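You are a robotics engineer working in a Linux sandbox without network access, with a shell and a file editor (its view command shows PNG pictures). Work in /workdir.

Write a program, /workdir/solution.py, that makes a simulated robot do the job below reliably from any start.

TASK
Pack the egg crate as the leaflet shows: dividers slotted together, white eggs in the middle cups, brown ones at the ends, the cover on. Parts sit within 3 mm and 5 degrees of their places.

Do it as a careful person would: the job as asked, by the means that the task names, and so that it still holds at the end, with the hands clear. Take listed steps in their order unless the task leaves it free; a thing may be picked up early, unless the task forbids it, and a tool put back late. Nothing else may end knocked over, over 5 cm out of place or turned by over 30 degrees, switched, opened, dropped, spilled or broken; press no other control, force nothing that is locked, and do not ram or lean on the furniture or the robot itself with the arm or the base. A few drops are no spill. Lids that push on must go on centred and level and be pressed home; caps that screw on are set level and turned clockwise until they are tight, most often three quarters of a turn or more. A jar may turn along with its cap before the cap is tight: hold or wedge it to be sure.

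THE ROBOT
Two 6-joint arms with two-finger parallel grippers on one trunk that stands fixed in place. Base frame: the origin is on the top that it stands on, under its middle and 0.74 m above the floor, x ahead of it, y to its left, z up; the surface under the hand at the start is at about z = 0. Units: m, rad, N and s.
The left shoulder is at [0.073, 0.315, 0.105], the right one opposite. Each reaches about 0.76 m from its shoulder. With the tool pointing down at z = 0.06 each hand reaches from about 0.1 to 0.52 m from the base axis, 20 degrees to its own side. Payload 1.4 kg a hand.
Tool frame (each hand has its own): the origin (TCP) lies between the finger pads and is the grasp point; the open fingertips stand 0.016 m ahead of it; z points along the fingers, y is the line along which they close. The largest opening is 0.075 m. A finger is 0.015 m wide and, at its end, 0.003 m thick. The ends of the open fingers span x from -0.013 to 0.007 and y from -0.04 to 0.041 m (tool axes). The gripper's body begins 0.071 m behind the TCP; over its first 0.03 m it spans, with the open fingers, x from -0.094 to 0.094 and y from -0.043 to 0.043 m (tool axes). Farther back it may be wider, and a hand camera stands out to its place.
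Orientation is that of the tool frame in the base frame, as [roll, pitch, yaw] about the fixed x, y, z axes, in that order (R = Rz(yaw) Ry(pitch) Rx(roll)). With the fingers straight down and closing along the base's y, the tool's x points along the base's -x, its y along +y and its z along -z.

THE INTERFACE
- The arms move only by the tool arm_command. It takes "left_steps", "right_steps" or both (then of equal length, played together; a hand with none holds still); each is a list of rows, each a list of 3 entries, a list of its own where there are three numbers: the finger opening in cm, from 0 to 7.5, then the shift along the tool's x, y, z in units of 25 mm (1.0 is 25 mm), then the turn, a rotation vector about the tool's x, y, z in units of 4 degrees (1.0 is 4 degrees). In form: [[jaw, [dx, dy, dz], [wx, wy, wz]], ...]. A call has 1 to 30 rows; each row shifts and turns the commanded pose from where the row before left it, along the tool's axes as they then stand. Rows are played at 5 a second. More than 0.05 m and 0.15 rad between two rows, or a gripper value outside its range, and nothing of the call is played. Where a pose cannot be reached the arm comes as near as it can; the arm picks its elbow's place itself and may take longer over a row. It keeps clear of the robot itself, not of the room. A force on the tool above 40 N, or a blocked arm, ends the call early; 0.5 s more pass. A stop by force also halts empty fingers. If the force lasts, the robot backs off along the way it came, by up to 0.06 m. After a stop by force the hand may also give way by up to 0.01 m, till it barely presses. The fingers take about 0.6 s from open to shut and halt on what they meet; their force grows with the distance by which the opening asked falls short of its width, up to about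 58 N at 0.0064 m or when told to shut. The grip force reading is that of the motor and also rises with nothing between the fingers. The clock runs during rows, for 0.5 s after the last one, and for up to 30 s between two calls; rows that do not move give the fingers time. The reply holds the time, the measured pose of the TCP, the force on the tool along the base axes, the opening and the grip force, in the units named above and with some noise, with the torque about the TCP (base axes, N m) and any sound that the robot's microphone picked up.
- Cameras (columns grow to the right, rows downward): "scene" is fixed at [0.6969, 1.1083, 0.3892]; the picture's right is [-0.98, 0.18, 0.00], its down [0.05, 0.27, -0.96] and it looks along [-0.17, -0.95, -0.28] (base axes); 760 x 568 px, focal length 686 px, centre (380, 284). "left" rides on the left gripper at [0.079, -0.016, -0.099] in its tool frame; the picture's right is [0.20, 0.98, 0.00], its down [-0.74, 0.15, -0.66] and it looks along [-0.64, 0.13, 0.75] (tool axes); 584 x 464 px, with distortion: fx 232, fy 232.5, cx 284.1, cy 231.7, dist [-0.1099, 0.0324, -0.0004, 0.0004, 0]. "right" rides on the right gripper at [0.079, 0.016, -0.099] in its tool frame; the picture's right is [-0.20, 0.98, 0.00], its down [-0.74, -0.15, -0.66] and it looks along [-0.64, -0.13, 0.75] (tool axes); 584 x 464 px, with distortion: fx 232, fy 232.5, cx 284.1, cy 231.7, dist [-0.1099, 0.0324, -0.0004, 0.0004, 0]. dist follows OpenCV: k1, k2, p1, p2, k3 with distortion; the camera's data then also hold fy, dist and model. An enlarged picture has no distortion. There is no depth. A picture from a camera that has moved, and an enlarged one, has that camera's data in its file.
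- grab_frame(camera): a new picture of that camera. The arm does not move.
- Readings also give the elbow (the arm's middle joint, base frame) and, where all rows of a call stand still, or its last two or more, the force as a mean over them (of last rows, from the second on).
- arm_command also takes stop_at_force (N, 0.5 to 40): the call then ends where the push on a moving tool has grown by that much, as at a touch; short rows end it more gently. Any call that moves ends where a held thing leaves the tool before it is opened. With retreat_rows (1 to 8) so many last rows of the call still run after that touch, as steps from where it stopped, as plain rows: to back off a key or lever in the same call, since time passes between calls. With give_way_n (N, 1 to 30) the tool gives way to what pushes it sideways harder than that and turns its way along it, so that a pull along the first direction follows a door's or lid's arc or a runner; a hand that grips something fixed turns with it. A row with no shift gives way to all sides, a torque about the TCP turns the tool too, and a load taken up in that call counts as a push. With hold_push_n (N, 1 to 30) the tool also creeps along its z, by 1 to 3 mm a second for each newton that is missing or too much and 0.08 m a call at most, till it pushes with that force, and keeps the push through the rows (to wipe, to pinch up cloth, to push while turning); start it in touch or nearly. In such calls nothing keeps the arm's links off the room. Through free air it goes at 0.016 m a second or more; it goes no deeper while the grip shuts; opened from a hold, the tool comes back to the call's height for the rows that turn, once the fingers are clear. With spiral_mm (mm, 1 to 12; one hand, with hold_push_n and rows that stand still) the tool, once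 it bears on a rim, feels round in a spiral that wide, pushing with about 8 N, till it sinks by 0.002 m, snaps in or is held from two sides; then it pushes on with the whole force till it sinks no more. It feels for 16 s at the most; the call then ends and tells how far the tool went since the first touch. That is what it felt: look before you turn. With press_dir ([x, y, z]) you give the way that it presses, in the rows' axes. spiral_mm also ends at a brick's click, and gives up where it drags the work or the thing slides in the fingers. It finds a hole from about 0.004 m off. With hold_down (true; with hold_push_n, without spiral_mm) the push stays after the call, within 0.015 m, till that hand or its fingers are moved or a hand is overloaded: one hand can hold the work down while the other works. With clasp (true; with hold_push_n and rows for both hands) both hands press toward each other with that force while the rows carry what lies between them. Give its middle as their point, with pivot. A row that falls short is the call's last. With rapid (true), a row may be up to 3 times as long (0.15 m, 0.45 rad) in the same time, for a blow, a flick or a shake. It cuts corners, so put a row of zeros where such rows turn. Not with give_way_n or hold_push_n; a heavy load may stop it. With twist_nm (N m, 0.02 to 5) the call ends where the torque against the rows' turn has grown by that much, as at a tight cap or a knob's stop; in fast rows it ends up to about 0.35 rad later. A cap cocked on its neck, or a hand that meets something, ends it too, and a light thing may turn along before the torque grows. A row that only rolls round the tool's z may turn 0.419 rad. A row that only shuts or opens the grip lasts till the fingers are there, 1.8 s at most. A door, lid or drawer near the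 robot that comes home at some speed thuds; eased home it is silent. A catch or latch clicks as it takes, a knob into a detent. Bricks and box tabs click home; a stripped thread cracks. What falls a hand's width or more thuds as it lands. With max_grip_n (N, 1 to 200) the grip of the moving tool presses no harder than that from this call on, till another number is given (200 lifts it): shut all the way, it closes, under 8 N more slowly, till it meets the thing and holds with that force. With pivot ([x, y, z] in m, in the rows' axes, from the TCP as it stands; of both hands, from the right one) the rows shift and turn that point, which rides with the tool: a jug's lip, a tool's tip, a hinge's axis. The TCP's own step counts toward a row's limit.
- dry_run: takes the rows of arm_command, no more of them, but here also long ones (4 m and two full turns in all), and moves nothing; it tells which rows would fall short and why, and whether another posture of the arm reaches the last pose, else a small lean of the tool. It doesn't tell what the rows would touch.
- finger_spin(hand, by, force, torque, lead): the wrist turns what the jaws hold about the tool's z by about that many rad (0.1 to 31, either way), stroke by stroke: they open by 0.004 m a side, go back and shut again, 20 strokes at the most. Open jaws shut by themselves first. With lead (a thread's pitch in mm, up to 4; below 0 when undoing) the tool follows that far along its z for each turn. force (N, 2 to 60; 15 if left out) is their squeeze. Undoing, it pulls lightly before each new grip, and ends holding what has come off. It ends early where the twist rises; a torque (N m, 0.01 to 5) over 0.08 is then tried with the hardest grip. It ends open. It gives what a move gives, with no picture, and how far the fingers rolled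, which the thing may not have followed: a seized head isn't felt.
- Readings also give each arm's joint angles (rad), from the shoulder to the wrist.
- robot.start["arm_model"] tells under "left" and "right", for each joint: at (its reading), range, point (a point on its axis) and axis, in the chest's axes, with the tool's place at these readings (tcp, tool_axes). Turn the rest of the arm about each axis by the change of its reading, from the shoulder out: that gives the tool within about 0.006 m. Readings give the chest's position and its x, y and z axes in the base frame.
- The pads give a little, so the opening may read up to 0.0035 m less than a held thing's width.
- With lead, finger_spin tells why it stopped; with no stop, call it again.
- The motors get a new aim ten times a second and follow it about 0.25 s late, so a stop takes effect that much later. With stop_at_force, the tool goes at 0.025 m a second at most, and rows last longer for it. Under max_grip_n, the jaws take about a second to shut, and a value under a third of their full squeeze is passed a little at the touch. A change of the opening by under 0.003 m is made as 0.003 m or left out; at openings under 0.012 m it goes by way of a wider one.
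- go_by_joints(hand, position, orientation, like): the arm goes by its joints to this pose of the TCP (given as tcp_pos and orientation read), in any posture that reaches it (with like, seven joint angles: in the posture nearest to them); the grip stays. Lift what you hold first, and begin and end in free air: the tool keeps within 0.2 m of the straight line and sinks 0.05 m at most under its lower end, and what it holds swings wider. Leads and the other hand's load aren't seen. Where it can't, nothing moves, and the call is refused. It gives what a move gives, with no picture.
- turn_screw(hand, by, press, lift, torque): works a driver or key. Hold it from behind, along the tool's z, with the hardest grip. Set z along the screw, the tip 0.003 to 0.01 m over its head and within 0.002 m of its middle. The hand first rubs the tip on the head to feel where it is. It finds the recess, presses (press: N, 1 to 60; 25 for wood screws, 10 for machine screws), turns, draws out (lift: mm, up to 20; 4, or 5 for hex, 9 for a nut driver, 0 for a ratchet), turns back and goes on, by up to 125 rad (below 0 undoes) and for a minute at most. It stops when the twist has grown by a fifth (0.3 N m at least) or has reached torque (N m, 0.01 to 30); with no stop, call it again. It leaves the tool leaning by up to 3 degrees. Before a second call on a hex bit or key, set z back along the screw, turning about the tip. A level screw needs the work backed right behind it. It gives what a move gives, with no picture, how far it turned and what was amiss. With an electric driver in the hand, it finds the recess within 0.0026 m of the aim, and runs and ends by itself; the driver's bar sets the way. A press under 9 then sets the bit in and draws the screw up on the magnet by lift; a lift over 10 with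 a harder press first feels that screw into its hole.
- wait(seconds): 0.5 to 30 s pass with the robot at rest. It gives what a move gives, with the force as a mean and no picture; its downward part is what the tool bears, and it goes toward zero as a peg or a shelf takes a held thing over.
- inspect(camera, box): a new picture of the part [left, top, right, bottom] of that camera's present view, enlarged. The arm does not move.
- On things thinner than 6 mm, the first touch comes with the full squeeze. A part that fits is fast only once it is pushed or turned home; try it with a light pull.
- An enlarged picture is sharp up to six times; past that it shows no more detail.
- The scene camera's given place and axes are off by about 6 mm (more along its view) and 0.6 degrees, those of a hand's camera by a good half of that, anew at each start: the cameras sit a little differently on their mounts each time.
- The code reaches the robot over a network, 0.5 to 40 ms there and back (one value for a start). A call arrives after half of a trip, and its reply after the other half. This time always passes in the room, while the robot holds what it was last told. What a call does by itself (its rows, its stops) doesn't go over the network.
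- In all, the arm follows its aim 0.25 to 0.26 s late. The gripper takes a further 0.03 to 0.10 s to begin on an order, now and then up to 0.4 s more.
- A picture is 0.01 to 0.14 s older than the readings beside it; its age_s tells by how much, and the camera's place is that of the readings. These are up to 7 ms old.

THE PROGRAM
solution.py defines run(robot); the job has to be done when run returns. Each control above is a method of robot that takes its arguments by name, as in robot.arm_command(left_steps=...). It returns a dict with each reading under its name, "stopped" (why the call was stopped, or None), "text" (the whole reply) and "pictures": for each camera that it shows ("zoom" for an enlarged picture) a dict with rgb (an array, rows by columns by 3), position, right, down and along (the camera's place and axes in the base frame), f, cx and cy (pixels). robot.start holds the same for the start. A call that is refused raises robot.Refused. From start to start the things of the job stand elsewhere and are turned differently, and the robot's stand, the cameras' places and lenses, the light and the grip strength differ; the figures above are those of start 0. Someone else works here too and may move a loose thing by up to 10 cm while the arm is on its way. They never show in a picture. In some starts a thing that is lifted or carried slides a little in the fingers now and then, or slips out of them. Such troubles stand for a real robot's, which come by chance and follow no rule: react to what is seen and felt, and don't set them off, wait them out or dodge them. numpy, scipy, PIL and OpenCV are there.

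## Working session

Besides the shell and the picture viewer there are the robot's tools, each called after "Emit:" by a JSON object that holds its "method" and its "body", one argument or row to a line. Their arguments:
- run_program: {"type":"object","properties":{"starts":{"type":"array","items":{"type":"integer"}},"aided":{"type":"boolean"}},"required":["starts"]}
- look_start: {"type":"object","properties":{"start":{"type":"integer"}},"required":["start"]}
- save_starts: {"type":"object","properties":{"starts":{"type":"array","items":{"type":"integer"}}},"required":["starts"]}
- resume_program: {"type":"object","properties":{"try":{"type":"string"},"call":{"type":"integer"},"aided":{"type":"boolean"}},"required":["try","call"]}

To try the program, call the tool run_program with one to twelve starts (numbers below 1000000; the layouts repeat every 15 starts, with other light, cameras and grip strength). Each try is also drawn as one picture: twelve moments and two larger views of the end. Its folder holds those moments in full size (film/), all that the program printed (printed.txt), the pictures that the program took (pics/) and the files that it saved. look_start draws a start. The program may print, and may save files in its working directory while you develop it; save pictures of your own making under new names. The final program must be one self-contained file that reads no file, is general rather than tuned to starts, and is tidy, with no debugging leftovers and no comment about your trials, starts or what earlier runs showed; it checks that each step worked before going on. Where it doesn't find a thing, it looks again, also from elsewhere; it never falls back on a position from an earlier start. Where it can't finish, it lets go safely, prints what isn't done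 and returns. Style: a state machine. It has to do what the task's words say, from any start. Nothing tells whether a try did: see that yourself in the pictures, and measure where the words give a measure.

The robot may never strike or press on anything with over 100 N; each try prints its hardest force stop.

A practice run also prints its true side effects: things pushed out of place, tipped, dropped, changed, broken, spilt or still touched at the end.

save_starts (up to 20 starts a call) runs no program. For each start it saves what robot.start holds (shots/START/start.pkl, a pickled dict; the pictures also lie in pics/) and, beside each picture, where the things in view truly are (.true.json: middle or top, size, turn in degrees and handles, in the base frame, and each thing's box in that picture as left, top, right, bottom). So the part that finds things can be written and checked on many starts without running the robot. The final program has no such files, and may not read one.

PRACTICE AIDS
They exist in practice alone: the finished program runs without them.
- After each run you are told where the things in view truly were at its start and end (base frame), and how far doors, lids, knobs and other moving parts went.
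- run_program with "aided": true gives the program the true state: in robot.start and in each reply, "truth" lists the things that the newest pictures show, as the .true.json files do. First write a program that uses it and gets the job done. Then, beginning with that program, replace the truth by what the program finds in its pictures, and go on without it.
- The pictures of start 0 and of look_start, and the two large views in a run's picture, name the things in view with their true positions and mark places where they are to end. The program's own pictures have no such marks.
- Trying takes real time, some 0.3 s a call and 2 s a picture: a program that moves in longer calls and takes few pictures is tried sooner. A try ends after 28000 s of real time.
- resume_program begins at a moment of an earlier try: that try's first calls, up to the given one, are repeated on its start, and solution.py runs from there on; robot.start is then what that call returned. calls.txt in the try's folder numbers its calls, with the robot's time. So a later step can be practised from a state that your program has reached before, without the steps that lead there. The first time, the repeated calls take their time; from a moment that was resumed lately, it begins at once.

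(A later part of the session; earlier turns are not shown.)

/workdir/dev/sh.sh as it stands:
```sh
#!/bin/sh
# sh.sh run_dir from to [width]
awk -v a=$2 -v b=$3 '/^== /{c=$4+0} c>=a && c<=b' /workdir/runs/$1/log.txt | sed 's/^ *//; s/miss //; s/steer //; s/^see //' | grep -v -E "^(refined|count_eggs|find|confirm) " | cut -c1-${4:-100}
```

```bash
cd /workdir && cat src/11_plan.py src/06_map.py; cat dev/dropc.py dev/job.py
```

```text
# ---------------------------------------------------------------- choosing holds

class Handling:
    """One way to take a kind of thing. `holds` are tool poses in its frame, each with a cost; `turns` are
    the turns that leave the thing looking the same."""

    def __init__(self, holds, turns, width, opening, release, force, lift, least=1 * MM):
        self.holds, self.costs = np.array([T for T, _ in holds]), np.array([cost for _, cost in holds])
        self.turns = np.array([flat(0, 0, 2 * math.pi * k / turns) for k in range(turns)])
        self.width, self.opening, self.release = width, opening, release
        self.force, self.lift, self.least = force, lift, least

    def lift_for(self, place):
        return 85 * MM if place.kind == "cover" else self.lift


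def pinch(tip, R):
    """The tool pose with these axes whose fingertips reach down to this point."""
    return pose(R, tip - R[:, 2] * TIP + Z * 6 * MM * abs(R[2, 0]))


def egg_holds(sideways=0.0, cost=0.0):
    """Across the widest part of the shell, from above to well below it."""
    holds = []
    for tilt in np.arange(-90, 131, 10) * DEG:
        R = down(0, tilt)
        holds.append((pose(R, mm(0, sideways, 3.5) - R @ mm(-3.5, 0, 8)), cost))
    return holds


def tilts(low, high):
    return np.arange(low, high + 1, 5) * DEG


BY_EDGE = Handling([(pinch(mm(x, 0, 13), down(0, tilt)), abs(x) / 125)
                    for tilt in tilts(-15, 45) for x in (0, -8, 8, -15, 15)], 2, 4 * MM, 34 * MM, 12 * MM, 200, 55 * MM)
BY_SHELL = Handling(egg_holds(), 24, 43 * MM, 60 * MM, 52 * MM, 14, 55 * MM)
BY_SHELL_TIGHTLY = Handling(egg_holds(cost=1), 24, 43 * MM, 50 * MM, 50 * MM, 14, 55 * MM, least=-4 * MM)
BY_HANDLE, BY_HANDLE_FROM_AFAR = (
    Handling([(pinch(mm(x, 0, z), down(0, tilt)), abs(x) / 40) for tilt in steep for x in offsets],
             2, 16 * MM, 44 * MM, 40 * MM, 200, 45 * MM)
    for steep, offsets, z in ((tilts(-20, 35), (0, 8, -8), 77), (tilts(0, 70), (0, -8, -20), 78)))
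BY_END = Handling([(pinch(mm(x, y, 50), down(math.pi / 2, tilt)), 1.5)
                   for tilt in tilts(0, 55) for x in (-101.5, 101.5) for y in (-34, -28, -22, 30, 38)],
                  2, 6 * MM, 30 * MM, 26 * MM, 200, 40 * MM, least=3 * MM)
BY_SLAT = Handling([(pinch(mm(x, 0, 58), down(0, tilt)), 0.6 + abs(x) / 60)
                    for tilt in tilts(0, 65) for x in (-50, -62, -74)], 2, 26 * MM, 48 * MM, 44 * MM, 200, 40 * MM, least=3 * MM)
BY_SIDE = Handling([(pinch(mm(x, y, 56), down(0, tilt)), 1.8 + abs(x) / 100)
                    for tilt in tilts(0, 65) for x in (0, -25, -50) for y in (-63.5, 63.5)],
                   2, 22 * MM, 44 * MM, 40 * MM, 200, 40 * MM, least=3 * MM)
# The first ways bring a thing to its goal; the others will do to bring it nearer.
HANDLINGS = {"long": [BY_EDGE], "short": [BY_EDGE], "white": [BY_SHELL, BY_SHELL_TIGHTLY], "brown": [BY_SHELL, BY_SHELL_TIGHTLY],
             "cover": [BY_HANDLE, BY_HANDLE_FROM_AFAR, BY_SLAT, BY_END, BY_SIDE]}
# Under this cost no other way is looked for.
EASY = 2.2


def leans(thing):
    """The ways in which a thing may rest on its way, the upright one first: an egg may lean in a cup."""
    angles = np.array([0, 15, -15, 30, -30, 45, -45] if thing.name in EGGS else [0]) * DEG
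    return [leaning(turn(Y * lean)) for lean in angles]


class Plan:
    """Which arm takes which thing by which hold, and in which place and pose it leaves it."""

    def __init__(self, cost, arm, thing, handling, hold, place, rest):
        self.cost, self.arm, self.thing, self.handling, self.hold = cost, arm, thing, handling, hold
        self.origin, self.place, self.rest = thing.T, place, rest


def cheapest(plans):
    return min((plan for plan in plans if plan and np.isfinite(plan.cost)), key=lambda plan: plan.cost, default=None)


def likeness(tools, others, scale):
    """For each tool pose, about how many of the others lie within this scale of it."""
    miss = (tools[:, None] - np.reshape(others, (-1, 4, 4))) * (0.2, 0.2, 0.2, 1)
    return np.exp(-(miss ** 2).sum((2, 3)) / scale ** 2).sum(1)


class Planner:
    """Rates tool poses by the room that the joints and the hand have there."""

    def __init__(self, world):
        self.world, self.failed = world, []

    def rate(self, arm, tools, width, lift, bodies, least, enough=8 * MM, pivot=None):
        """The cost of coming down to each of these tool poses; infinite where it can't be done."""
        shape, tools = tools.shape[:-2], tools.reshape(-1, 4, 4)
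        q = arm.joints(tools)
        cost, some = np.full(len(tools), np.inf), np.flatnonzero(slack(q) > 0.06)
        cost[some] = 2 * np.maximum(0, 0.45 - slack(q[some])) + 0.15 * np.abs(q[some, 4:]).sum(1)
        cost[some] += 3 * np.maximum(0, STRETCHED + 0.25 - q[some, 2])
        cost[some] += 0.6 * np.maximum(0, np.arccos(-tools[some, 2, 2].clip(-1, 1)) - 10 * DEG)
        cost[some] += 0.4 * likeness(tools[some], self.failed, 60 * MM)
        tight, bodies = np.zeros(len(tools)), [*bodies, PARKED[-arm.side]]
        for height in (0, 20 * MM, lift):
            if len(some):
                raised = arm.hovering(tools[some], height, pivot)
                clear = arm.clearance(raised, width, bodies, cap=enough + height / 2)
                tight[some] = np.maximum(tight[some], 1 - (clear - height / 4) / enough)
                cost[some] += 2 * likeness(raised, arm.refused, 50 * MM)
                fits = (clear > least) & (slack(arm.joints(raised)) > 0.03)
                cost[some[~fits]], some = np.inf, some[fits]
        return (cost + tight).reshape(shape)

    def put_costs(self, arm, thing, handling, holds, place):
        """The cost of putting the thing in a place, for each of the holds and each of its turns."""
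        tools, middle = place.T @ handling.turns @ holds[:, None], place.T[:3, 3]
        least, bodies = min(handling.least, 0.0) / 4 + 0.5 * MM, self.world.standing(thing)
        cost = self.rate(arm, tools, handling.release, handling.lift_for(place), bodies, least, pivot=middle)
        return cost + np.linalg.norm(middle - shoulder(arm.side))

    def pick_costs(self, arm, thing, T, handling):
        """The cost of taking a thing at pose T, for each of the holds and each of its turns."""
        tools = T @ handling.turns @ handling.holds[:, None]
        bodies = self.world.standing(thing) + [Body(thing.shape, T)] * (thing is self.world.cover)
        return self.rate(arm, tools, handling.opening, handling.lift, bodies, handling.least) + 4 * tools[..., 2, 1] ** 2

    def plan(self, thing, T, handlings, places, lean=np.eye(4)):
        """The cheapest way to take a thing from pose T to one of these places, each given with a cost."""
        plans = []
        for arm, handling in itertools.product(self.world.arms, handlings):
            pick = self.pick_costs(arm, thing, T, handling)
            some = np.flatnonzero(np.isfinite(pick).any(1))
            for place, extra in places if len(some) else ():
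                put = self.put_costs(arm, thing, handling, lean @ handling.holds[some], place)
                total = handling.costs[some] + pick[some].min(1) + put.min(1) + extra
                k = total.argmin()
                hold = handling.turns[pick[some[k]].argmin()] @ handling.holds[some[k]]
                plans.append(Plan(total[k], arm, thing, handling, hold, place, place.T @ handling.turns[put[k].argmin()] @ lean))
        return cheapest(plans)

    def can_take(self, thing):
        return any(np.isfinite(self.pick_costs(arm, thing, thing.T, handling)).any()
                   for arm in self.world.arms for handling in HANDLINGS[thing.name])

    def direct(self, thing, goals, T=None):
        """A plan that takes a thing straight to one of its goals, or None."""
        for handling in HANDLINGS[thing.name][:2 if thing.name in EGGS else 1]:
            if plan := self.plan(thing, thing.T if T is None else T, [handling], goals):
                return plan

    def by_way_of(self, thing, rests, goals):
        """A plan that takes a thing to one of these rests from which it can go on to a goal, or None.
        Its cost is that of both moves."""
        plans = []
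        for lean in leans(thing):
            left = rests
            while plan := self.plan(thing, thing.T, HANDLINGS[thing.name], left, lean):
                if onward := self.direct(thing, goals, plan.rest):
                    plan.cost += onward.cost + 0.5
                    plans.append(plan)
                    break
                left = [rest for rest in left if rest[0] is not plan.place]
        return cheapest(plans)

    def seat(self, arm, handling, places):
        """The best of these places for the load as it lies in the hand and the turn that it gets there, or None."""
        hold, options = inv(arm.load.offset), []
        squared = flat(0, 0, math.atan2(hold[0, 1], hold[1, 1]) * (arm.load.name in EGGS))
        for n, lean in enumerate(leans(arm.load)):
            for place, extra in places:
                costs = self.put_costs(arm, arm.load, handling, (lean @ squared @ hold)[None], place)[0]
                options.append((costs.min() + extra + (n and 1.5 + n / 10), place, handling.turns[costs.argmin()] @ lean @ squared))
            cost, place, spin = min(options, key=lambda option: option[0])
            if cost < EASY:
                break
        return (place, spin) if np.isfinite(cost) else None

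    # ---- the cover, where it stands too far away

    def table_spots(self, views, count=40):
        """Places for the cover, each with a cost, that show as bare table and are in easy reach."""
        world, cover = self.world, self.world.cover
        grid = np.stack(np.meshgrid(np.arange(0.1, 1.0, 0.01), np.arange(-0.9, 1.1, 0.01), 0.0, indexing="ij"), -1)[:, :, 0]
        bare, bodies = np.zeros(grid.shape[:2], bool), world.standing(cover)
        for view in views:
            bare |= Tones(view, world.occluders(view)).bare(grid)
        bare = cv2.morphologyEx(bare.astype(np.uint8), cv2.MORPH_CLOSE, np.ones((3, 3))) > 0
        bare |= np.all(np.abs(apply(inv(cover.T), grid)) < mm(125, 95, 50), axis=-1) & (not cover.fallen)
        for body in bodies:
            bare &= body.distance(grid + Z * 4 * MM, 30 * MM) > 25 * MM
        spots = np.array([flat(x, y, yaw) for x, y, _ in grid[::3, ::3][bare[::3, ::3]] for yaw in np.arange(12) * 15 * DEG])
        outline = np.array([(x, y, 0, 1) for x in np.linspace(-0.105, 0.105, 9) for y in np.linspace(-0.075, 0.075, 7)])
        cells = np.round(((spots @ outline.T)[:, :2].swapaxes(1, 2) - grid[0, 0, :2]) / 0.01).astype(int)
        cells = np.clip(cells + 1, 0, bare.shape)
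        spots = spots[np.pad(bare[:-1, :-1], 1)[cells[..., 0], cells[..., 1]].all(1)]
        tools = spots[:, None] @ BY_HANDLE.turns @ pinch(mm(0, 0, 115), down(0, 15 * DEG))
        ease = np.max([slack(arm.joints(tools)).max(1) for arm in world.arms], axis=0)
        costs = np.linalg.norm(spots[:, :3, 3] - cover.at, axis=1) + 3 * np.maximum(0, 0.4 - ease)
        chosen = []
        for k in np.argsort(costs):
            if ease[k] > 0.15 and len(chosen) < count and all(distance_between(spots[k], spots[i]) > 70 * MM for i in chosen):
                chosen.append(k)
        return [(Place(Table, "spot", spots[k]), costs[k]) for k in chosen]

    def hook(self):
        """An arm, its tool's pose on the cover and a pull that draws the cover nearer."""
        world, cover, options = self.world, self.world.cover, []
        bodies = world.standing(cover)
        outline = apply(cover.T, cover.shape.points[cover.shape.points[:, 2] < 10 * MM])
        tips = apply(cover.T, [mm(x, s * y, z) for x in range(-80, 81, 20) for y in (18, 24, 32) for s in (-1, 1)
                               for z in (59, 62, 65)])
        for arm, aside in itertools.product(world.arms, (0, 20 * DEG, -20 * DEG)):
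            toward = unit(turn(Z * aside) @ (shoulder(arm.side) - cover.at) * (1, 1, 0))
            ways = [(tilt, roll) for tilt in tilts(20, 70) for roll in (0, -math.pi / 2, math.pi / 2)]
            axes = [down(math.atan2(-toward[1], -toward[0]), tilt) @ turn(Z * roll) for tilt, roll in ways]
            tools = np.array([[pose(R, tip - R[:, 2] * TIP) for R in axes] for tip in tips])
            cost = self.rate(arm, tools, 0.0, 40 * MM, bodies + [cover.body()], 0.0, enough=4 * MM)
            cost += [tilt + 0.1 * abs(roll) for tilt, roll in ways]
            cost += 8 * np.abs(np.cross(tips - cover.at, toward)[:, 2:]) + 120 * tips[:, 2:] + abs(aside)
            tools, cost = tools[np.isfinite(cost)], cost[np.isfinite(cost)]
            for length in mm(30, 50, 70) if len(tools) else ():
                if min(body.distance(outline + toward * length, 30 * MM).min() for body in bodies) < 12 * MM:
                    break
                catches = arm.clearance(pose(p=toward * 18 * MM) @ tools, 0.0, [cover.body()]) < 0
                total = np.where(catches, cost, np.inf) + self.rate(arm, pose(p=toward * length) @ tools, 0.0, 40 * MM, bodies, 6 * MM)
                options.append((total.min() - 15 * length, arm, inv(cover.T) @ tools[total.argmin()], toward * length))
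        best = min(options, key=lambda option: option[0], default=[np.inf])
        if not np.isfinite(best[0]):
            raise Setback("the cover is out of reach")
        return best[1:]


# ---------------------------------------------------------------- the map

class Estimate:
    """A pose, or a row of six angles, that the map keeps up to date."""

    def __init__(self, value, index):
        self.value, self.index = value, index

    def move(self, step):
        self.value = nudged(self.value, step) if self.value.ndim == 2 else self.value + step


class Map:
    """A Kalman filter over the poses of the scene camera and the things, and the errors of the hands.

    A frame is anything with a pose `T` that follows from its list of `estimates`."""

    def __init__(self):
        self.cov, self.estimates = np.zeros((0, 0)), []

    def add(self, value, doubt):
        self.estimates.append(Estimate(value, slice(len(self.cov), len(self.cov) + 6)))
        self.cov = block_diag(self.cov, doubt)
        return self.estimates[-1]

    def fade(self, estimate, share, doubt):
        """Keeps this share of what is known about an estimate's error and adds new doubt."""
        self.cov[estimate.index] *= share
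        self.cov[:, estimate.index] *= share
        self.cov[estimate.index, estimate.index] += doubt

    def jacobian(self, frame, origin):
        """How the frame, as seen from `origin`, moves with each estimate."""
        T, base = frame.T, origin.T
        J = np.zeros((6, len(self.cov)))
        for estimate in {*frame.estimates, *origin.estimates}:
            kept = estimate.value
            for k, step in enumerate(1e-5 * np.eye(6)):
                estimate.move(step)
                J[:, estimate.index.start + k] = gap(T, base @ inv(origin.T) @ frame.T) / 1e-5
                estimate.value = kept
        return J

    def doubt(self, frame, origin):
        J = self.jacobian(frame, origin)
        return J @ self.cov @ J.T + spread(0.1 * MM, 0.05 * DEG)

    def update(self, frame, origin, miss, noise):
        """Takes in that the frame, as seen from `origin`, lies off its estimate by `miss`."""
        J = self.jacobian(frame, origin)
        gain = np.linalg.solve(J @ self.cov @ J.T + noise, J @ self.cov).T
        self.cov -= gain @ J @ self.cov
        self.cov = (self.cov + self.cov.T) / 2
        step = gain @ miss
        for estimate in self.estimates:
            estimate.move(step[estimate.index])


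class Table:
    """The frame of the things that stand by themselves."""
    T, estimates, known = np.eye(4), [], True


def resting(shift, yaw):
    """Doubt about a thing that stands flat."""
    return spread([shift, shift, 0.3 * MM], [0.1 * DEG, 0.1 * DEG, yaw])


class Place:
    """A slot, a cup or another seat on a holder, and the kind of thing that it takes."""

    def __init__(self, holder, kind, offset):
        self.holder, self.kind, self.offset = holder, kind, offset

    @property
    def T(self):
        return self.holder.T @ self.offset


class Thing:
    """A part of the scene. Its estimate is its pose on its `holder`: the table, another thing or a hand."""

    def __init__(self, chart, name):
        self.chart, self.name, self.holder, self.place = chart, name, Table, None
        self.found, self.fallen = False, False
        self.estimate = chart.add(np.eye(4), np.eye(6))

    @property
    def shape(self):
        return SHAPES[self.name]

    @property
    def known(self):
        return self.found and self.holder.known

    @property
    def offset(self):
        return self.estimate.value

    @property
    def T(self):
        return self.holder.T @ self.offset

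    @property
    def estimates(self):
        return [self.estimate, *self.holder.estimates]

    @property
    def at(self):
        return self.T[:3, 3]

    def body(self):
        return Body(self.shape, self.T)

    def put(self, holder, T, doubt, place=None):
        """Starts afresh from pose T on that holder, with the doubt along the holder's axes."""
        self.holder, self.estimate.value, self.place, self.found = holder, T, place, True
        self.chart.fade(self.estimate, 0, doubt)

    def lose(self):
        """It has slipped out of a hand; all that is known is where that was."""
        self.put(Table, self.T, np.eye(6))
        self.found, self.fallen = False, True

    def loosen(self, doubt):
        """Adds doubt given along the base axes."""
        self.chart.fade(self.estimate, 1, turned(doubt, self.holder.T[:3, :3].T))


class SceneCamera:
    """The fixed camera, which sits a little off its given place."""

    def __init__(self, robot, chart):
        self.name, self.whole = "scene", View(robot.start["pictures"]["scene"])
        self.estimates = [chart.add(self.whole.T, turned(spread(mm(6, 6, 9), 0.6 * DEG), self.whole.T))]

    @property
    def T(self):
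        return self.estimates[0].value

    def took(self, view):
        view.camera, view.T = self, self.T
        return view

# injected drops while a thing is carried to its goal
_rng=np.random.default_rng(int(_tm.time()*1000)%100000); DROPC=dict(kinds=('cover',),most=3,n=0,armed=None,where=(0.35,1.15)); CAP[0]=1200
_put0=Hands.put
def _put_drop(self,plan,place,spin):
    if plan.thing.name in DROPC['kinds'] and place in self.world.goals and DROPC['n']<DROPC['most']:
        start=plan.thing.at.copy(); DROPC['armed']=(place.T[:3,3],np.linalg.norm((place.T[:3,3]-start)[:2])*(1-_rng.uniform(*DROPC['where'])))
    try: return _put0(self,plan,place,spin)
    finally: DROPC['armed']=None
Hands.put=_put_drop
_play0=Arm.play
def _play_drop(self,aims,**o):
    if DROPC['armed'] is None or self.load is None: return _play0(self,aims,**o)
    goal,dist=DROPC['armed']; aims=self.playable(aims)
    near=[np.linalg.norm(((self.true_for(a)@self.load.offset)[:3,3]-goal)[:2])<max(dist,12*MM) for a in aims]
    if not any(near): return _play0(self,aims,**o)
    k=near.index(True); aims=(aims+aims[-1:]*4)[:k+4]; DROPC['armed']=None; DROPC['n']+=1
    if len(aims)>30: _play0(self,aims[:-30]); k-=len(aims)-30; aims=aims[-30:]
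    rows=self.rows(aims); self.jaw=self.width+14*MM
    for r in rows[self.name+'_steps'][k:]: r[0]=self.jaw*100
    r=self.robot.arm_command(**rows); self.take(r); self.aim=self.read if r['stopped'] else aims[-1]
    print(f'   DROP {dist*1e3:.0f}'); raise Setback(f'injected {DROPC["n"]}')
Arm.play=_play_drop

def _wrap(name):
    f=getattr(Job,name)
    def g(self):
        print(f'== {name} call {LAST.get("n")} cpu {_tm.process_time()-_T0:.0f}')
        if name=='recover': LAST['sb']=LAST.get('sb',0)+1
        st=set(self.survey.strays); r=f(self)
        if name=='search': print('   missing',self.survey.missing(),compare(self.world))
        if name=='search':
            for t in self.world.things:
                if t.fallen and t.found: print('   FALLEN',t.name,t.at*1e3,_near(t))
        if name in('choose','uncover') and r==self.take:
            p=self.plan; T=p.thing.T@p.hold
            print(f'   PLAN {p.arm.name} {p.thing.name} at {p.thing.at*1e3} {[k for k,v in globals().items() if v is p.handling][0]} cost {p.cost:.2f} tilt {angle(T[:3,2],-Z)/DEG:.0f} -> {p.place.kind} {p.place.T[:3,3]*1e3}')
        if name in('put','take'): print('   ',self.plan.thing.name,_near(self.plan.thing))
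        if name=='examine':
            for t in self.world.named(*EGG_COUNT):
                if t in st and t not in self.survey.strays: print('   EXAM',t.name,getattr(t.holder,'name',''),t.place and t.place.kind,_near(t))
        if name=='inspect':
            for t in self.world.contents(self.world.crate): print('   INSP',t.name,t.place and fmt(gap(np.eye(4),inv(t.place.T)@t.T)),_near(t))
        return r
    setattr(Job,name,g)
_T0=_tm.process_time()
for _n in ('search','choose','take','put','drag','examine','inspect','recover','retire','uncover'): _wrap(_n)
_steer=Hands.steer
def _steer2(self,arm,miss,drop):
    print(f'      steer z {arm.load.at[2]*1e3:.1f} miss {fmt(miss)} drop {drop*1e3:.1f} Fz {arm.force[2]}')
    return _steer(self,arm,miss,drop)
Hands.steer=_steer2
_grip=Arm.grip
def _grip2(self,*a):
    _grip(self,*a); print(f'      grip {a} -> {self.width*1e3:.1f} {self.squeeze}')
Arm.grip=_grip2
_look=Hands.look
def _look2(self,camera,*things,**k):
    try: _look(self,camera,*things,**k)
    finally:
        w=self.world; c=[x for x in _truth() if 'egg crate' in x['name']]
        for a in w.arms:
            if a.load and c and w.crate in things:
                th=a.load; mid=apply(th.T,(th.shape.corners.min(0)+th.shape.corners.max(0))/2)
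                key={'long':'long div','short':'short div'}.get(th.name,th.name); xs=[x for x in _truth() if key in x['name']]
                if xs:
                    x=min(xs,key=lambda x:np.linalg.norm(mid-x['centre'])); C=truth_T(c[0],CRATE_FEET)
                    if C[:3,0]@w.crate.T[:3,0]<0: C=C@flat(0,0,math.pi)
                    d=apply(inv(w.crate.T),mid)-apply(inv(C),x['centre'])
                    print(f"   HELD {th.name} est-true {d*1e3} yaw {math.remainder((yaw_of(th.T)-yaw_of(w.crate.T))/DEG-x['yaw']+c[0]['yaw'],180):.1f} tilt {x.get('tilt')}/{angle(th.T[:3,2],Z)/DEG:.1f}")
Hands.look=_look2
SAVE[:]=[1,'long','short','cover']; VERB[0]=0
def _body(robot):
    job=Job(robot)
    try: job.run()
    except Exception:
        import traceback; print(traceback.format_exc()); _bi.print(traceback.format_exc()[-600:])
    _bi.print(f'setbacks {LAST.get("sb",0)} reseats {job.reseats} open {[g.kind for g in job.open_goals()]} calls {LAST.get("n")} cpu {_tm.process_time()-_T0:.0f}')
run=dev_run(_body)
```

```bash
cd /workdir && python3 dev/sum.py 056 61 | cut -c1-220 | tail -40; python3 dev/sum.py 056 64 | cut -c1-220 | tail -40
```

```text
#### 056_start61
[[] leaf 2/0.8 cove 9/1.0 crat 5/0.2 long 8/0.6 w2 b1 b3 b2 b3 w3] L:long/25 L:short/20 L:short/15 e e e e e e L:cover/50(END 755,313,0->spot 340,390) L:cover/10(HANDLE 340,390,0->cover 402,157) DROP -2 
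  *337 injected 1.* SEARCH@339 [[]] 
  *375 The brown one doesn't sit well.* 
  *375 The brown one doesn't sit well.* 
  *375 The white one doesn't sit well.* INSP b24/21.9 b2/4.3 w6/5.5 L:white/15(SHELL_TIGHTLY 424,139,41->white 425,139) L:brown/12(SHELL 343,128,41->brown 341,126) L:brown/33(SHELL 460,188,41->brown 460,188) INSP b4/3.1 
  *480 injected 2.* SEARCH@482 [[]] L:cover/30(HANDLE 379,272,36->cover 401,156) DROP 5 
  *496 injected 3.* SEARCH@498 J:cover [['cover', 'crate']] 
  *607 the crate isn't found.* SEARCH@607 J:cover J:cover [['cover', 'crate']] 
  *716 the crate isn't found.* SEARCH@716 J:cover [['cover', 'crate']] 
  *825 the crate isn't found.* SEARCH@825 J:cover J:cover [['cover', 'crate']] 
  *933 the crate isn't found.* SEARCH@933 J:cover [['cover', 'crate']] 
  *1042 the crate isn't found.* 
  *1042 Not done: cover not in place.*
#### 056_start64
[[] leaf 13/0.2 cove 11/0.2 crat 12/-0.3 long 10/-0.3 b12 w12 b12 b12 w12 b12] L:long/25 L:short/15 L:short/15 e e e e e e J:brown INSP b2/3.1 L:cover/65(HANDLE_FROM_AFAR 735,355,-0->spot 370,540) L:cover/10(HANDLE 370,5
  *340 injected 1.* SEARCH@342 [[]] J:cover J:white 
  *378 The white one doesn't sit well.* 
  *378 The brown one doesn't sit well.* INSP w24/19.2 b15/11.9 L:white/10(SHELL 347,251,41->white 348,255) J:white L:brown/5(SHELL 427,286,41->brown 426,287) INSP b3/1.6 L:cover/10(HANDLE 250,450,-0->cover 376,243) DROP 
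  *455 injected 2.* SEARCH@457 [[]] INSP b3/1.2 L:cover/10(HANDLE 250,420,-0->cover 375,243) DROP -1 
  *511 injected 3.* SEARCH@513 J:cover [['crate']] J:cover 
  *626 things have moved.* J:cover J:cover 
  *648 the cover one doesn't go in.* J:cover 
  *665 the cover one doesn't go in.* 
  *683 there is no way to put the cover one in.* SEARCH@696 J:cover J:leaflet J:cover J:leaflet J:cover [['crate']] 
  *806 the crate isn't found.* SEARCH@806 J:cover [['crate']] 
  *912 the crate isn't found.* SEARCH@912 J:cover J:cover [['crate']] 
  *1018 the crate isn't found.* SEARCH@1018 J:cover J:cover [['crate']] 
  *1124 the crate isn't found.* SEARCH@1124 J:cover 
  *1124 if s.n>CAP[0]: raise RuntimeError('call cap')* 
  *1124 RuntimeError: call cap*
```

```bash
cd /workdir && sh dev/sh.sh runs/056_start61 480 520 200 | head -70; cat dev/hooks.py | head -120
```

```text
# ======== DEV HOOKS
import pickle as _pk, time as _tm
np.set_printoptions(precision=2,suppress=True,linewidth=170)
def fmt(d): return '('+' '.join(f'{x*1e3:.1f}' for x in d[:3])+' | '+' '.join(f'{x/DEG:.2f}' for x in d[3:])+')'
def truth_T(th,z=0): return flat(th['centre'][0],th['centre'][1],th['yaw']*DEG,z)
import builtins as _bi
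_LOG=open('log.txt','w')
def print(*a,**k): _bi.print(*a,**k,file=_LOG,flush=True)
_N=[0]; OBS=[]; CASES=[]; LAST={}
import sys as _sys, types as _ty
_m=_ty.ModuleType('sol'); _sys.modules['sol']=_m
for _c in (Shape,EggShape,Group,Body): _c.__module__='sol'; setattr(_m,_c.__name__,_c)
_vinit=View.__init__
def _vinit2(self,picture): _vinit(self,picture); self.picture=picture; self.truth=LAST.get('truth')
View.__init__=_vinit2
CAP=[1000]
class Spy:
    def __init__(s,r): s.r=r; s.start=r.start; s.Refused=r.Refused; s.n=0
    def __getattr__(s,k):
        def f(**a):
            if s.n>CAP[0]: raise RuntimeError('call cap')
            out=getattr(s.r,k)(**a); s.n+=1; LAST['n']=s.n
            if out.get('truth'): LAST['any']=out['truth']
            if out.get('pictures'): LAST['truth']=out.get('truth')
            for key in out:
                if any(x in key for x in('sound','heard','reach','short','microphone')) and 'every row' not in key: print('   !!',key,out[key])
            return out
        return f
def true_things(name=''):
    t=LAST.get('truth') or []
    t=t['things'] if isinstance(t,dict) else t
    return [x for x in t if name in x['name']]
def dev_run(body):
    def run(robot):
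        t=robot.start.get('truth'); ALL['start']=(t['things'] if isinstance(t,dict) and 'things' in t else t['scene']['things'] if isinstance(t,dict) else t)
        try: body(Spy(robot))
        finally: _pk.dump(OBS,open('obs.pkl','wb')); _pk.dump(CASES,open('cases.pkl','wb'))
    return run
def _draw(view,body,others):
    e=Edges(view,body,others)
    if not hasattr(view,'canvas'): view.canvas=view.rgb.copy()
    if not len(e): return
    px=view.project(apply(body.T,e.points)); f,m=e.search(body.T,1.5,0.6)
    for p,q,mm_ in zip(px,f,m):
        ok=mm_>0.4 and np.linalg.norm(p-q)<1.05
        cv2.circle(view.canvas,(int(p[0]*16),int(p[1]*16)),11,(0,255,0) if ok else (255,0,0),-1,cv2.LINE_AA,4)
def _name(shape):
    for k,v in SHAPES.items():
        if v is shape: return k
    return 'G:'+_name(shape.bodies[0].shape) if isinstance(shape,Group) else 'hand'
_sp=search_pose; SAVE=[1]
def search_pose(view,body,doubt,others=()):
    fit=_sp(view,body,doubt,others)
    if not hasattr(view,'n'): _N[0]+=1; view.n=_N[0]
    who=_sys._getframe(1).f_code.co_name
    if who!='search': print(f'     {who} v{view.n} {view.camera.name} {_name(body.shape)} at {fit.T[:3,3]*1e3} s{fit.support:.2f} n{fit.count}'+(f' axis {fit.T[:3,2]}' if who=='refined' else ''))
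    if who in('confirm','count_eggs','refined') and fit.support>.4 or not hasattr(view,'canvas'):
        _draw(view,Body(body.shape,fit.T),others) if who!='search' else setattr(view,'canvas',view.rgb.copy()); cv2.imwrite(f'v{view.n:03d}.jpg',view.canvas[...,::-1],[1,92])
    return fit
_search=World.search
def _search2(self,view,frame,extra=0.0):
    fit=_search(self,view,frame,extra)
    b=frame.body()
    print(f'   see v{view.n} {view.camera.name} {frame.name}{" wide" if np.any(extra) else ""}: s{fit.support:.2f} n{fit.count} {fmt(gap(b.T,fit.T))}')
    _draw(view,Body(b.shape,fit.T),self.occluders(view,frame))
    cv2.imwrite(f'v{view.n:03d}.jpg',view.canvas[...,::-1],[1,92])
    if view.camera.name!='scene' and fit.info is not None and frame in self.large and frame.holder is Table or frame in self.arms and fit.info is not None:
        a=view.camera.arm; OBS.append(dict(n=view.n,arm=a.name,read=a.read.copy(),aim=a.aim.copy(),given=view.camera.given,mount=view.camera.mount.value.copy(),load=a.load and a.load.name,name=frame.name,rel=inv(view.T)@fit.T,info=turned(fit.info,view.T[:3,:3].T),s=fit.support,count=fit.count,truth=[t for t in (LAST.get('any') or []) if 'crate' in t['name'] or 'leaflet' in t['name']]))
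    if SAVE[0] and frame.name in SAVE: CASES.append(dict(n=view.n,cam=view.camera.name,pic=view.picture,VT=view.T.copy(),name=frame.name,body=b,fit=fit.T,s=fit.support,doubt=self.chart.doubt(frame,view.camera)+extra,others=self.occluders(view,frame),held=getattr(frame,'holder',None) in self.arms,truth=getattr(view,'truth',None)))
    return fit
World.search=_search2
_loosen=Thing.loosen
def _loosen2(self,doubt):
    if _sys._getframe(1).f_code.co_name=='accept': print('   JUMP',self.name)
    _loosen(self,doubt)
Thing.loosen=_loosen2
_aloosen=Arm.loosen
def _aloosen2(self,d): print('   JUMP hand'); _aloosen(self,d)
Arm.loosen=_aloosen2
ALL={}
def compare(w):
    t=list(ALL.get('start') or []); out=[]
    for th in w.things:
        if not th.known or th.name in('board','rack') or th.holder is w.rack and th.name=='short': continue
        key={'long':'long div','short':'short div','crate':'egg crate','egg':'hen'}.get(th.name,th.name)
        c=[x for x in t if key in x['name']]
        if not c: out.append(th.name+'?'); continue
        x=min(c,key=lambda x:np.linalg.norm(th.at[:2]-x['centre'][:2])); d=np.linalg.norm(th.at[:2]-x['centre'][:2])*1e3
        if th.name in EGGS: out.append(f"{th.name[0]}{d:.0f}"+('' if th.place else f"(tilt {angle(th.T[:3,2],Z)/DEG:.0f}/{x.get('tilt')} h{math.atan2(th.T[1,2],th.T[0,2])/DEG:.0f})"))
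        else: out.append(f"{th.name[:4]} {d:.0f}/{math.remainder(yaw_of(th.T)/DEG-x['yaw'],180):.1f}")
    return ' '.join(out)
_play=Arm.play
VERB=[1]
def _play2(self,aims,**o):
    try: _play(self,aims,**o)
    finally:
        if VERB[0]: print(f'      {self.name[0]} {len(aims)}r at {self.at*1e3} lag {fmt(gap(self.read,self.aim))} F{self.force} w{self.width*1e3:.1f} g{self.squeeze}')
Arm.play=_play2

_glance=Hands.glance
def _glance2(self,egg):
    a=angle(egg.T[:3,2],Z)/DEG; _glance(self,egg); print(f'   GLANCE {a:.1f} ->',_near(egg))
Hands.glance=_glance2

def _truth():
    t=LAST.get('any') or []
    return t['things'] if isinstance(t,dict) else t
def _near(thing):
    mid=apply(thing.T,(thing.shape.corners.min(0)+thing.shape.corners.max(0))/2)
    key={'long':'long div','short':'short div','crate':'egg crate','egg':'hen'}.get(thing.name,thing.name)
    c=[x for x in _truth() if key in x['name']]
    if not c: return ''
    x=min(c,key=lambda x:np.linalg.norm(mid-x['centre']))
    return f"TRUE d{(mid-x['centre'])*1e3} tilt {x.get('tilt')} (est {angle(thing.T[:3,2],Z)/DEG:.1f})"awk: fatal: cannot open file `/workdir/runs/runs/056_start61/log.txt' for reading: No such file or directory
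```

```bash
cd /workdir && cat src/04_parts.py; ls runs/056_start61 | head -30
```

```text
# ---------------------------------------------------------------- the parts

def mm(*values):
    return np.array(values, float) * MM


CRATE_FEET, FLOOR_Z, WALL_Z = mm(3, 8, 24)
DIVIDER_HEIGHT = 26 * MM
HALF_LENGTH = {"long": 91.5 * MM, "short": 61.5 * MM}
CRATE_CUPS = [mm(x, y, 38) for x in (-60, 0, 60) for y in (-30, 30)]
BOARD_CUPS = [mm(x, y, 38) for x in (-78, 0, 78) for y in (-39, 39)]
# Divider frames lie in the middle of the lower edge, x along the divider.
RACK_SLOTS = [("long", flat(0, 45 * MM, 0, 6 * MM)), ("short", flat(0, 0, 0, 6 * MM)),
              ("short", flat(0, -45 * MM, 0, 6 * MM))]
CRATE_SLOTS = [("long", flat(0, 0, 0, FLOOR_Z)), ("short", flat(-30 * MM, 0, math.pi / 2, FLOOR_Z)),
               ("short", flat(30 * MM, 0, math.pi / 2, FLOOR_Z))]


def crate_shape():
    shape = Shape().box(mm(-107, 107), mm(-77, 77), mm(0.7, 7.4), WOOD)
    shape.box(mm(-88, 88), mm(-58, 58), mm(1, 8), FLOOR, 0)
    for s in (-1, 1):
        shape.box(mm(-97, 97), s * mm(62.5, 67), mm(7, 24), WOOD)
        shape.box(s * mm(92.5, 97), mm(-67, 67), mm(7, 24), WOOD)
        for span in (mm(-92.5, -32.7), mm(-27.3, 27.3), mm(32.7, 92.5)):
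            shape.box(span, s * mm(58, 62.5), mm(7, 24), WOOD)
        for span in (mm(-62.5, -2.7), mm(2.7, 62.5)):
            shape.box(s * mm(88, 92.5), span, mm(7, 24), WOOD)
    for x, y, _ in CRATE_CUPS:
        shape.ring(x, y, *mm(15.5, 21, 8, 21))
    return shape


def divider_shape(kind):
    shape, end = Shape(), HALF_LENGTH[kind] / MM - 0.15
    teeth = [(-end, -32.6), (-27.4, 27.4), (32.6, end)] if kind == "long" else [(-end, -2.6), (2.6, end)]
    outlines = [[(-end, 0), (end, 0), (end, 12.5), (-end, 12.5)]]
    outlines += [[(a, 12.5), (b, 12.5), (b, 23.4), (b - 2.6, 26), (a + 2.6, 26), (a, 23.4)] for a, b in teeth]
    for outline in outlines:
        shape.hull([mm(x, y, z if kind == "long" else 26 - z) for x, z in outline for y in (-2, 2)], TEAK, 3 * MM, 8)
    return shape


def rack_shape():
    shape = Shape().box(mm(-40, 40), mm(-65, 65), mm(0.5, 5.6), WOOD)
    for y, s, t in itertools.product((-45, 0, 45), (-1, 1), (-1, 1)):
        shape.box(s * mm(12.2, 23.7), mm(y + 3.4 * t, y + 10.9 * t), mm(5.6, 13.8), WOOD)
    return shape


def board_shape():
    shape = Shape().box(mm(-115, 115), mm(-71.5, 71.5), mm(0.5, 5.8), WOOD)
    for x, y, _ in BOARD_CUPS:
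        shape.ring(x, y, *mm(15.5, 21, 6, 19))
    return shape


def cover_shape():
    shape = Shape()
    wall = ((0, 0), (0, 66), (6, 66), (6, 2.6), (3, 0))
    for s in (-1, 1):
        shape.hull([mm(x, s * (74.5 - d), z) for x in (-104.5, 104.5) for d, z in wall], WOOD)
        shape.hull([mm(s * (104.5 - d), y, z) for y in (-74.5, 74.5) for d, z in wall], WOOD)
        shape.box(mm(-104.4, 104.4), s * mm(52.6, 74.4), mm(66, 70.8), WOOD)
    shape.box(mm(-104.4, 104.4), mm(-12.9, 12.9), mm(66, 70.8), WOOD)
    return shape.box(mm(-39.2, 39.2), mm(-7.4, 7.4), mm(70.8, 92.2), HANDLE)


def leaflet_shape():
    """A tent of card; it is known by the drawings on its face."""
    side = ((-97, 0), (-97, 4), (52, 266), (58, 264), (97, 0))
    shape = Shape().hull([mm(x, y, z) for x in (-210, 210) for y, z in side], PAPER, 0)
    up, out = unit([0, 149, 262]), unit([0, -262, 149])
    for drawing in (((56, 15), (56, 113), (194.5, 113), (194.5, 15)),
                    ((-95, 47), (-93, 78), (-60, 127), (39, 94), (40, 67), (7, 13)),
                    ((-199, 47), (-198, 68), (-177, 100), (-109, 77), (-109, 57), (-131, 25)),
                    ((-199, 182), (-177, 221), (-109, 199), (-131, 159))):
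        shape.hull([mm(x, -97, 4) + (s * up + d * out) * MM for x, s in drawing for d in (-1, 0.2)], FLOOR, 6 * MM)
    return shape


SHAPES = {"leaflet": leaflet_shape(), "cover": cover_shape(), "crate": crate_shape(), "board": board_shape(),
          "rack": rack_shape(), "long": divider_shape("long"), "short": divider_shape("short"),
          "brown": EggShape(BROWN), "white": EggShape(WHITE), "egg": EggShape(BROWN)}
EGG_COUNT = {"white": 2, "brown": 4}
# The bench stands against a wall. The board and the rack are screwed down lengthwise, this far from it.
WALL = Shape().box((0, 0.5), (-2, 2), (-0.1, 1.5), PAPER, 0)
FROM_WALL = {"board": 475 * MM, "rack": 515 * MM}
calls.txt
cases.pkl
film
film.png
log.txt
obs.pkl
pics
printed.txt
solution.py
v001.jpg
v002.jpg
v003.jpg
v004.jpg
v005.jpg
v006.jpg
v007.jpg
v008.jpg
v009.jpg
v010.jpg
v011.jpg
v012.jpg
v013.jpg
v014.jpg
v015.jpg
v016.jpg
v017.jpg
v018.jpg
v019.jpg
v020.jpg
v021.jpg
```

```bash
cd /workdir && cat dev/sh.sh; grep -n "DROP\|== search\|FALLEN\|== uncover" runs/056_start61/log.txt | head -30; n=$(grep -n "DROP 5" runs/056_start61/log.txt | cut -d: -f1); sed -n "$n,+50p" runs/056_start61/log.txt | cut -c1-170
```

```text
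#!/bin/sh
# sh.sh run_dir from to [width]
awk -v a=$2 -v b=$3 '/^== /{c=$4+0} c>=a && c<=b' /workdir/runs/$1/log.txt | sed 's/^ *//; s/miss //; s/steer //; s/^see //' | grep -v -E "^(refined|count_eggs|find|confirm) " | cut -c1-${4:-100}
1:== search call None cpu 0
365:   DROP -2
369:== search call 339 cpu 65
579:   DROP 113
583:== search call 482 cpu 124
619:   DROP 5
623:== search call 498 cpu 135
833:== search call 607 cpu 183
1039:== search call 716 cpu 222
1247:== search call 825 cpu 261
1451:== search call 933 cpu 303
   DROP 5
Setback: injected 3.
== recover call 498 cpu 135
== choose call 498 cpu 135
== search call 498 cpu 135
   see v139 left left: s0.78 n131 (-0.0 -0.2 -0.0 | -0.02 0.04 0.02)
     find_fallen v139 left cover at [407.87 168.84  23.2 ] s0.73 n348
     find_fallen v139 left cover at [407.85 168.87  23.21] s0.73 n345
     find_fallen v139 left cover at [400.68 157.68  25.35] s0.52 n234
     find_fallen v139 left cover at [407.85 168.85  23.21] s0.73 n347
     find_fallen v139 left cover at [407.75 169.03  22.93] s0.72 n343
     confirm v140 left cover at [407.78 168.5   23.35] s0.68 n318
   see v139 left rack: s0.84 n175 (-0.0 0.5 3.6 | 0.60 -0.19 -0.08)
   see v139 left board: s0.92 n46 (-1.7 0.2 2.6 | 0.01 0.33 -0.08)
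   see v139 left crate: s0.44 n81 (-0.2 0.0 -0.4 | 0.22 0.15 -0.05)
   see v139 left crate wide: s0.44 n80 (-0.2 0.0 -0.4 | 0.25 0.25 -0.02)
     confirm v141 left G:crate at [400.7  156.66   2.58] s0.52 n349
   see v139 left cover: s0.55 n316 (0.1 0.3 -0.0 | 0.32 0.11 -0.04)
   see v139 left cover wide: s0.54 n313 (0.1 0.3 -0.0 | 0.31 0.09 -0.05)
   see v139 left leaflet: s0.72 n58 (-0.7 -0.9 -2.1 | 0.23 0.01 -0.06)
   see v139 left leaflet wide: s0.78 n63 (-1.2 -1.7 0.3 | -0.18 -0.16 0.26)
     find v139 left G:crate at [411.19 208.4  -42.97] s0.17 n140
     find v139 left G:crate at [411.19 208.4  -42.97] s0.17 n140
     find v139 left G:crate at [467.36 235.27 -35.69] s0.15 n73
     find v139 left G:crate at [467.36 235.27 -35.69] s0.15 n73
   see v142 scene rack: s0.82 n182 (0.1 0.2 0.5 | 0.04 -0.02 -0.01)
   see v142 scene board: s0.96 n406 (-0.6 -0.4 0.9 | -0.04 0.04 -0.02)
   see v142 scene cover: s0.53 n376 (0.1 -0.4 -0.1 | -0.02 0.02 0.04)
   see v142 scene cover wide: s0.53 n375 (-0.5 -0.9 0.2 | -0.04 0.08 -0.00)
   see v142 scene leaflet: s0.94 n177 (0.1 0.1 -0.1 | -0.05 0.05 -0.01)
   see v143 left left: s0.82 n137 (-0.2 0.0 -0.1 | -0.01 0.01 -0.02)
   see v143 left rack: s0.77 n244 (-2.4 0.7 1.2 | 0.20 -0.21 0.19)
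   see v143 left board: s0.98 n271 (0.9 0.4 1.3 | -0.22 0.01 0.11)
   see v143 left cover: s0.53 n327 (0.6 -0.3 -0.3 | -0.14 -0.24 0.17)
   see v143 left cover wide: s0.52 n321 (0.8 -0.5 -0.4 | -0.17 -0.26 0.30)
   see v143 left leaflet: s0.79 n108 (1.6 0.6 -1.9 | 0.20 0.13 0.25)
   see v143 left leaflet wide: s0.86 n117 (1.7 0.6 -2.1 | 0.28 0.11 0.61)
   see v144 left left: s0.87 n145 (-0.2 0.1 0.0 | 0.06 -0.01 0.01)
   see v144 left rack: s0.00 n0 (-0.7 0.7 0.5 | -0.02 -0.03 0.09)
   see v144 left board: s0.97 n463 (-0.6 -0.8 0.4 | -0.17 -0.29 -0.13)
   see v144 left cover: s0.51 n333 (1.3 -0.8 -0.7 | -0.32 -0.05 -0.37)
   see v144 left cover wide: s0.50 n326 (2.1 -0.7 -1.2 | -0.24 -0.09 -0.29)
   see v144 left leaflet: s0.80 n125 (0.7 0.1 -2.3 | 0.25 0.28 0.06)
   see v144 left leaflet wide: s0.87 n136 (3.6 -2.2 -4.1 | 0.41 0.39 0.11)
   see v145 right right: s0.90 n120 (-1.4 1.0 -3.6 | -0.67 0.02 0.27)
   see v145 right rack: s0.81 n71 (-33.7 4.1 -31.0 | -1.52 1.65 1.90)
   see v145 right board: s0.91 n440 (5.6 -3.6 -0.7 | 0.02 0.25 0.68)
   see v145 right cover: s0.73 n355 (0.1 0.9 -0.8 | -0.02 0.14 0.20)
   see v145 right leaflet: s0.98 n113 (-0.6 0.0 0.1 | -0.08 0.18 0.02)
   see v146 left left: s0.90 n151 (-0.1 -0.2 -0.1 | -0.03 0.01 0.04)
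   see v146 left rack: s0.76 n249 (-1.6 0.3 1.1 | 0.22 -0.30 0.11)
```

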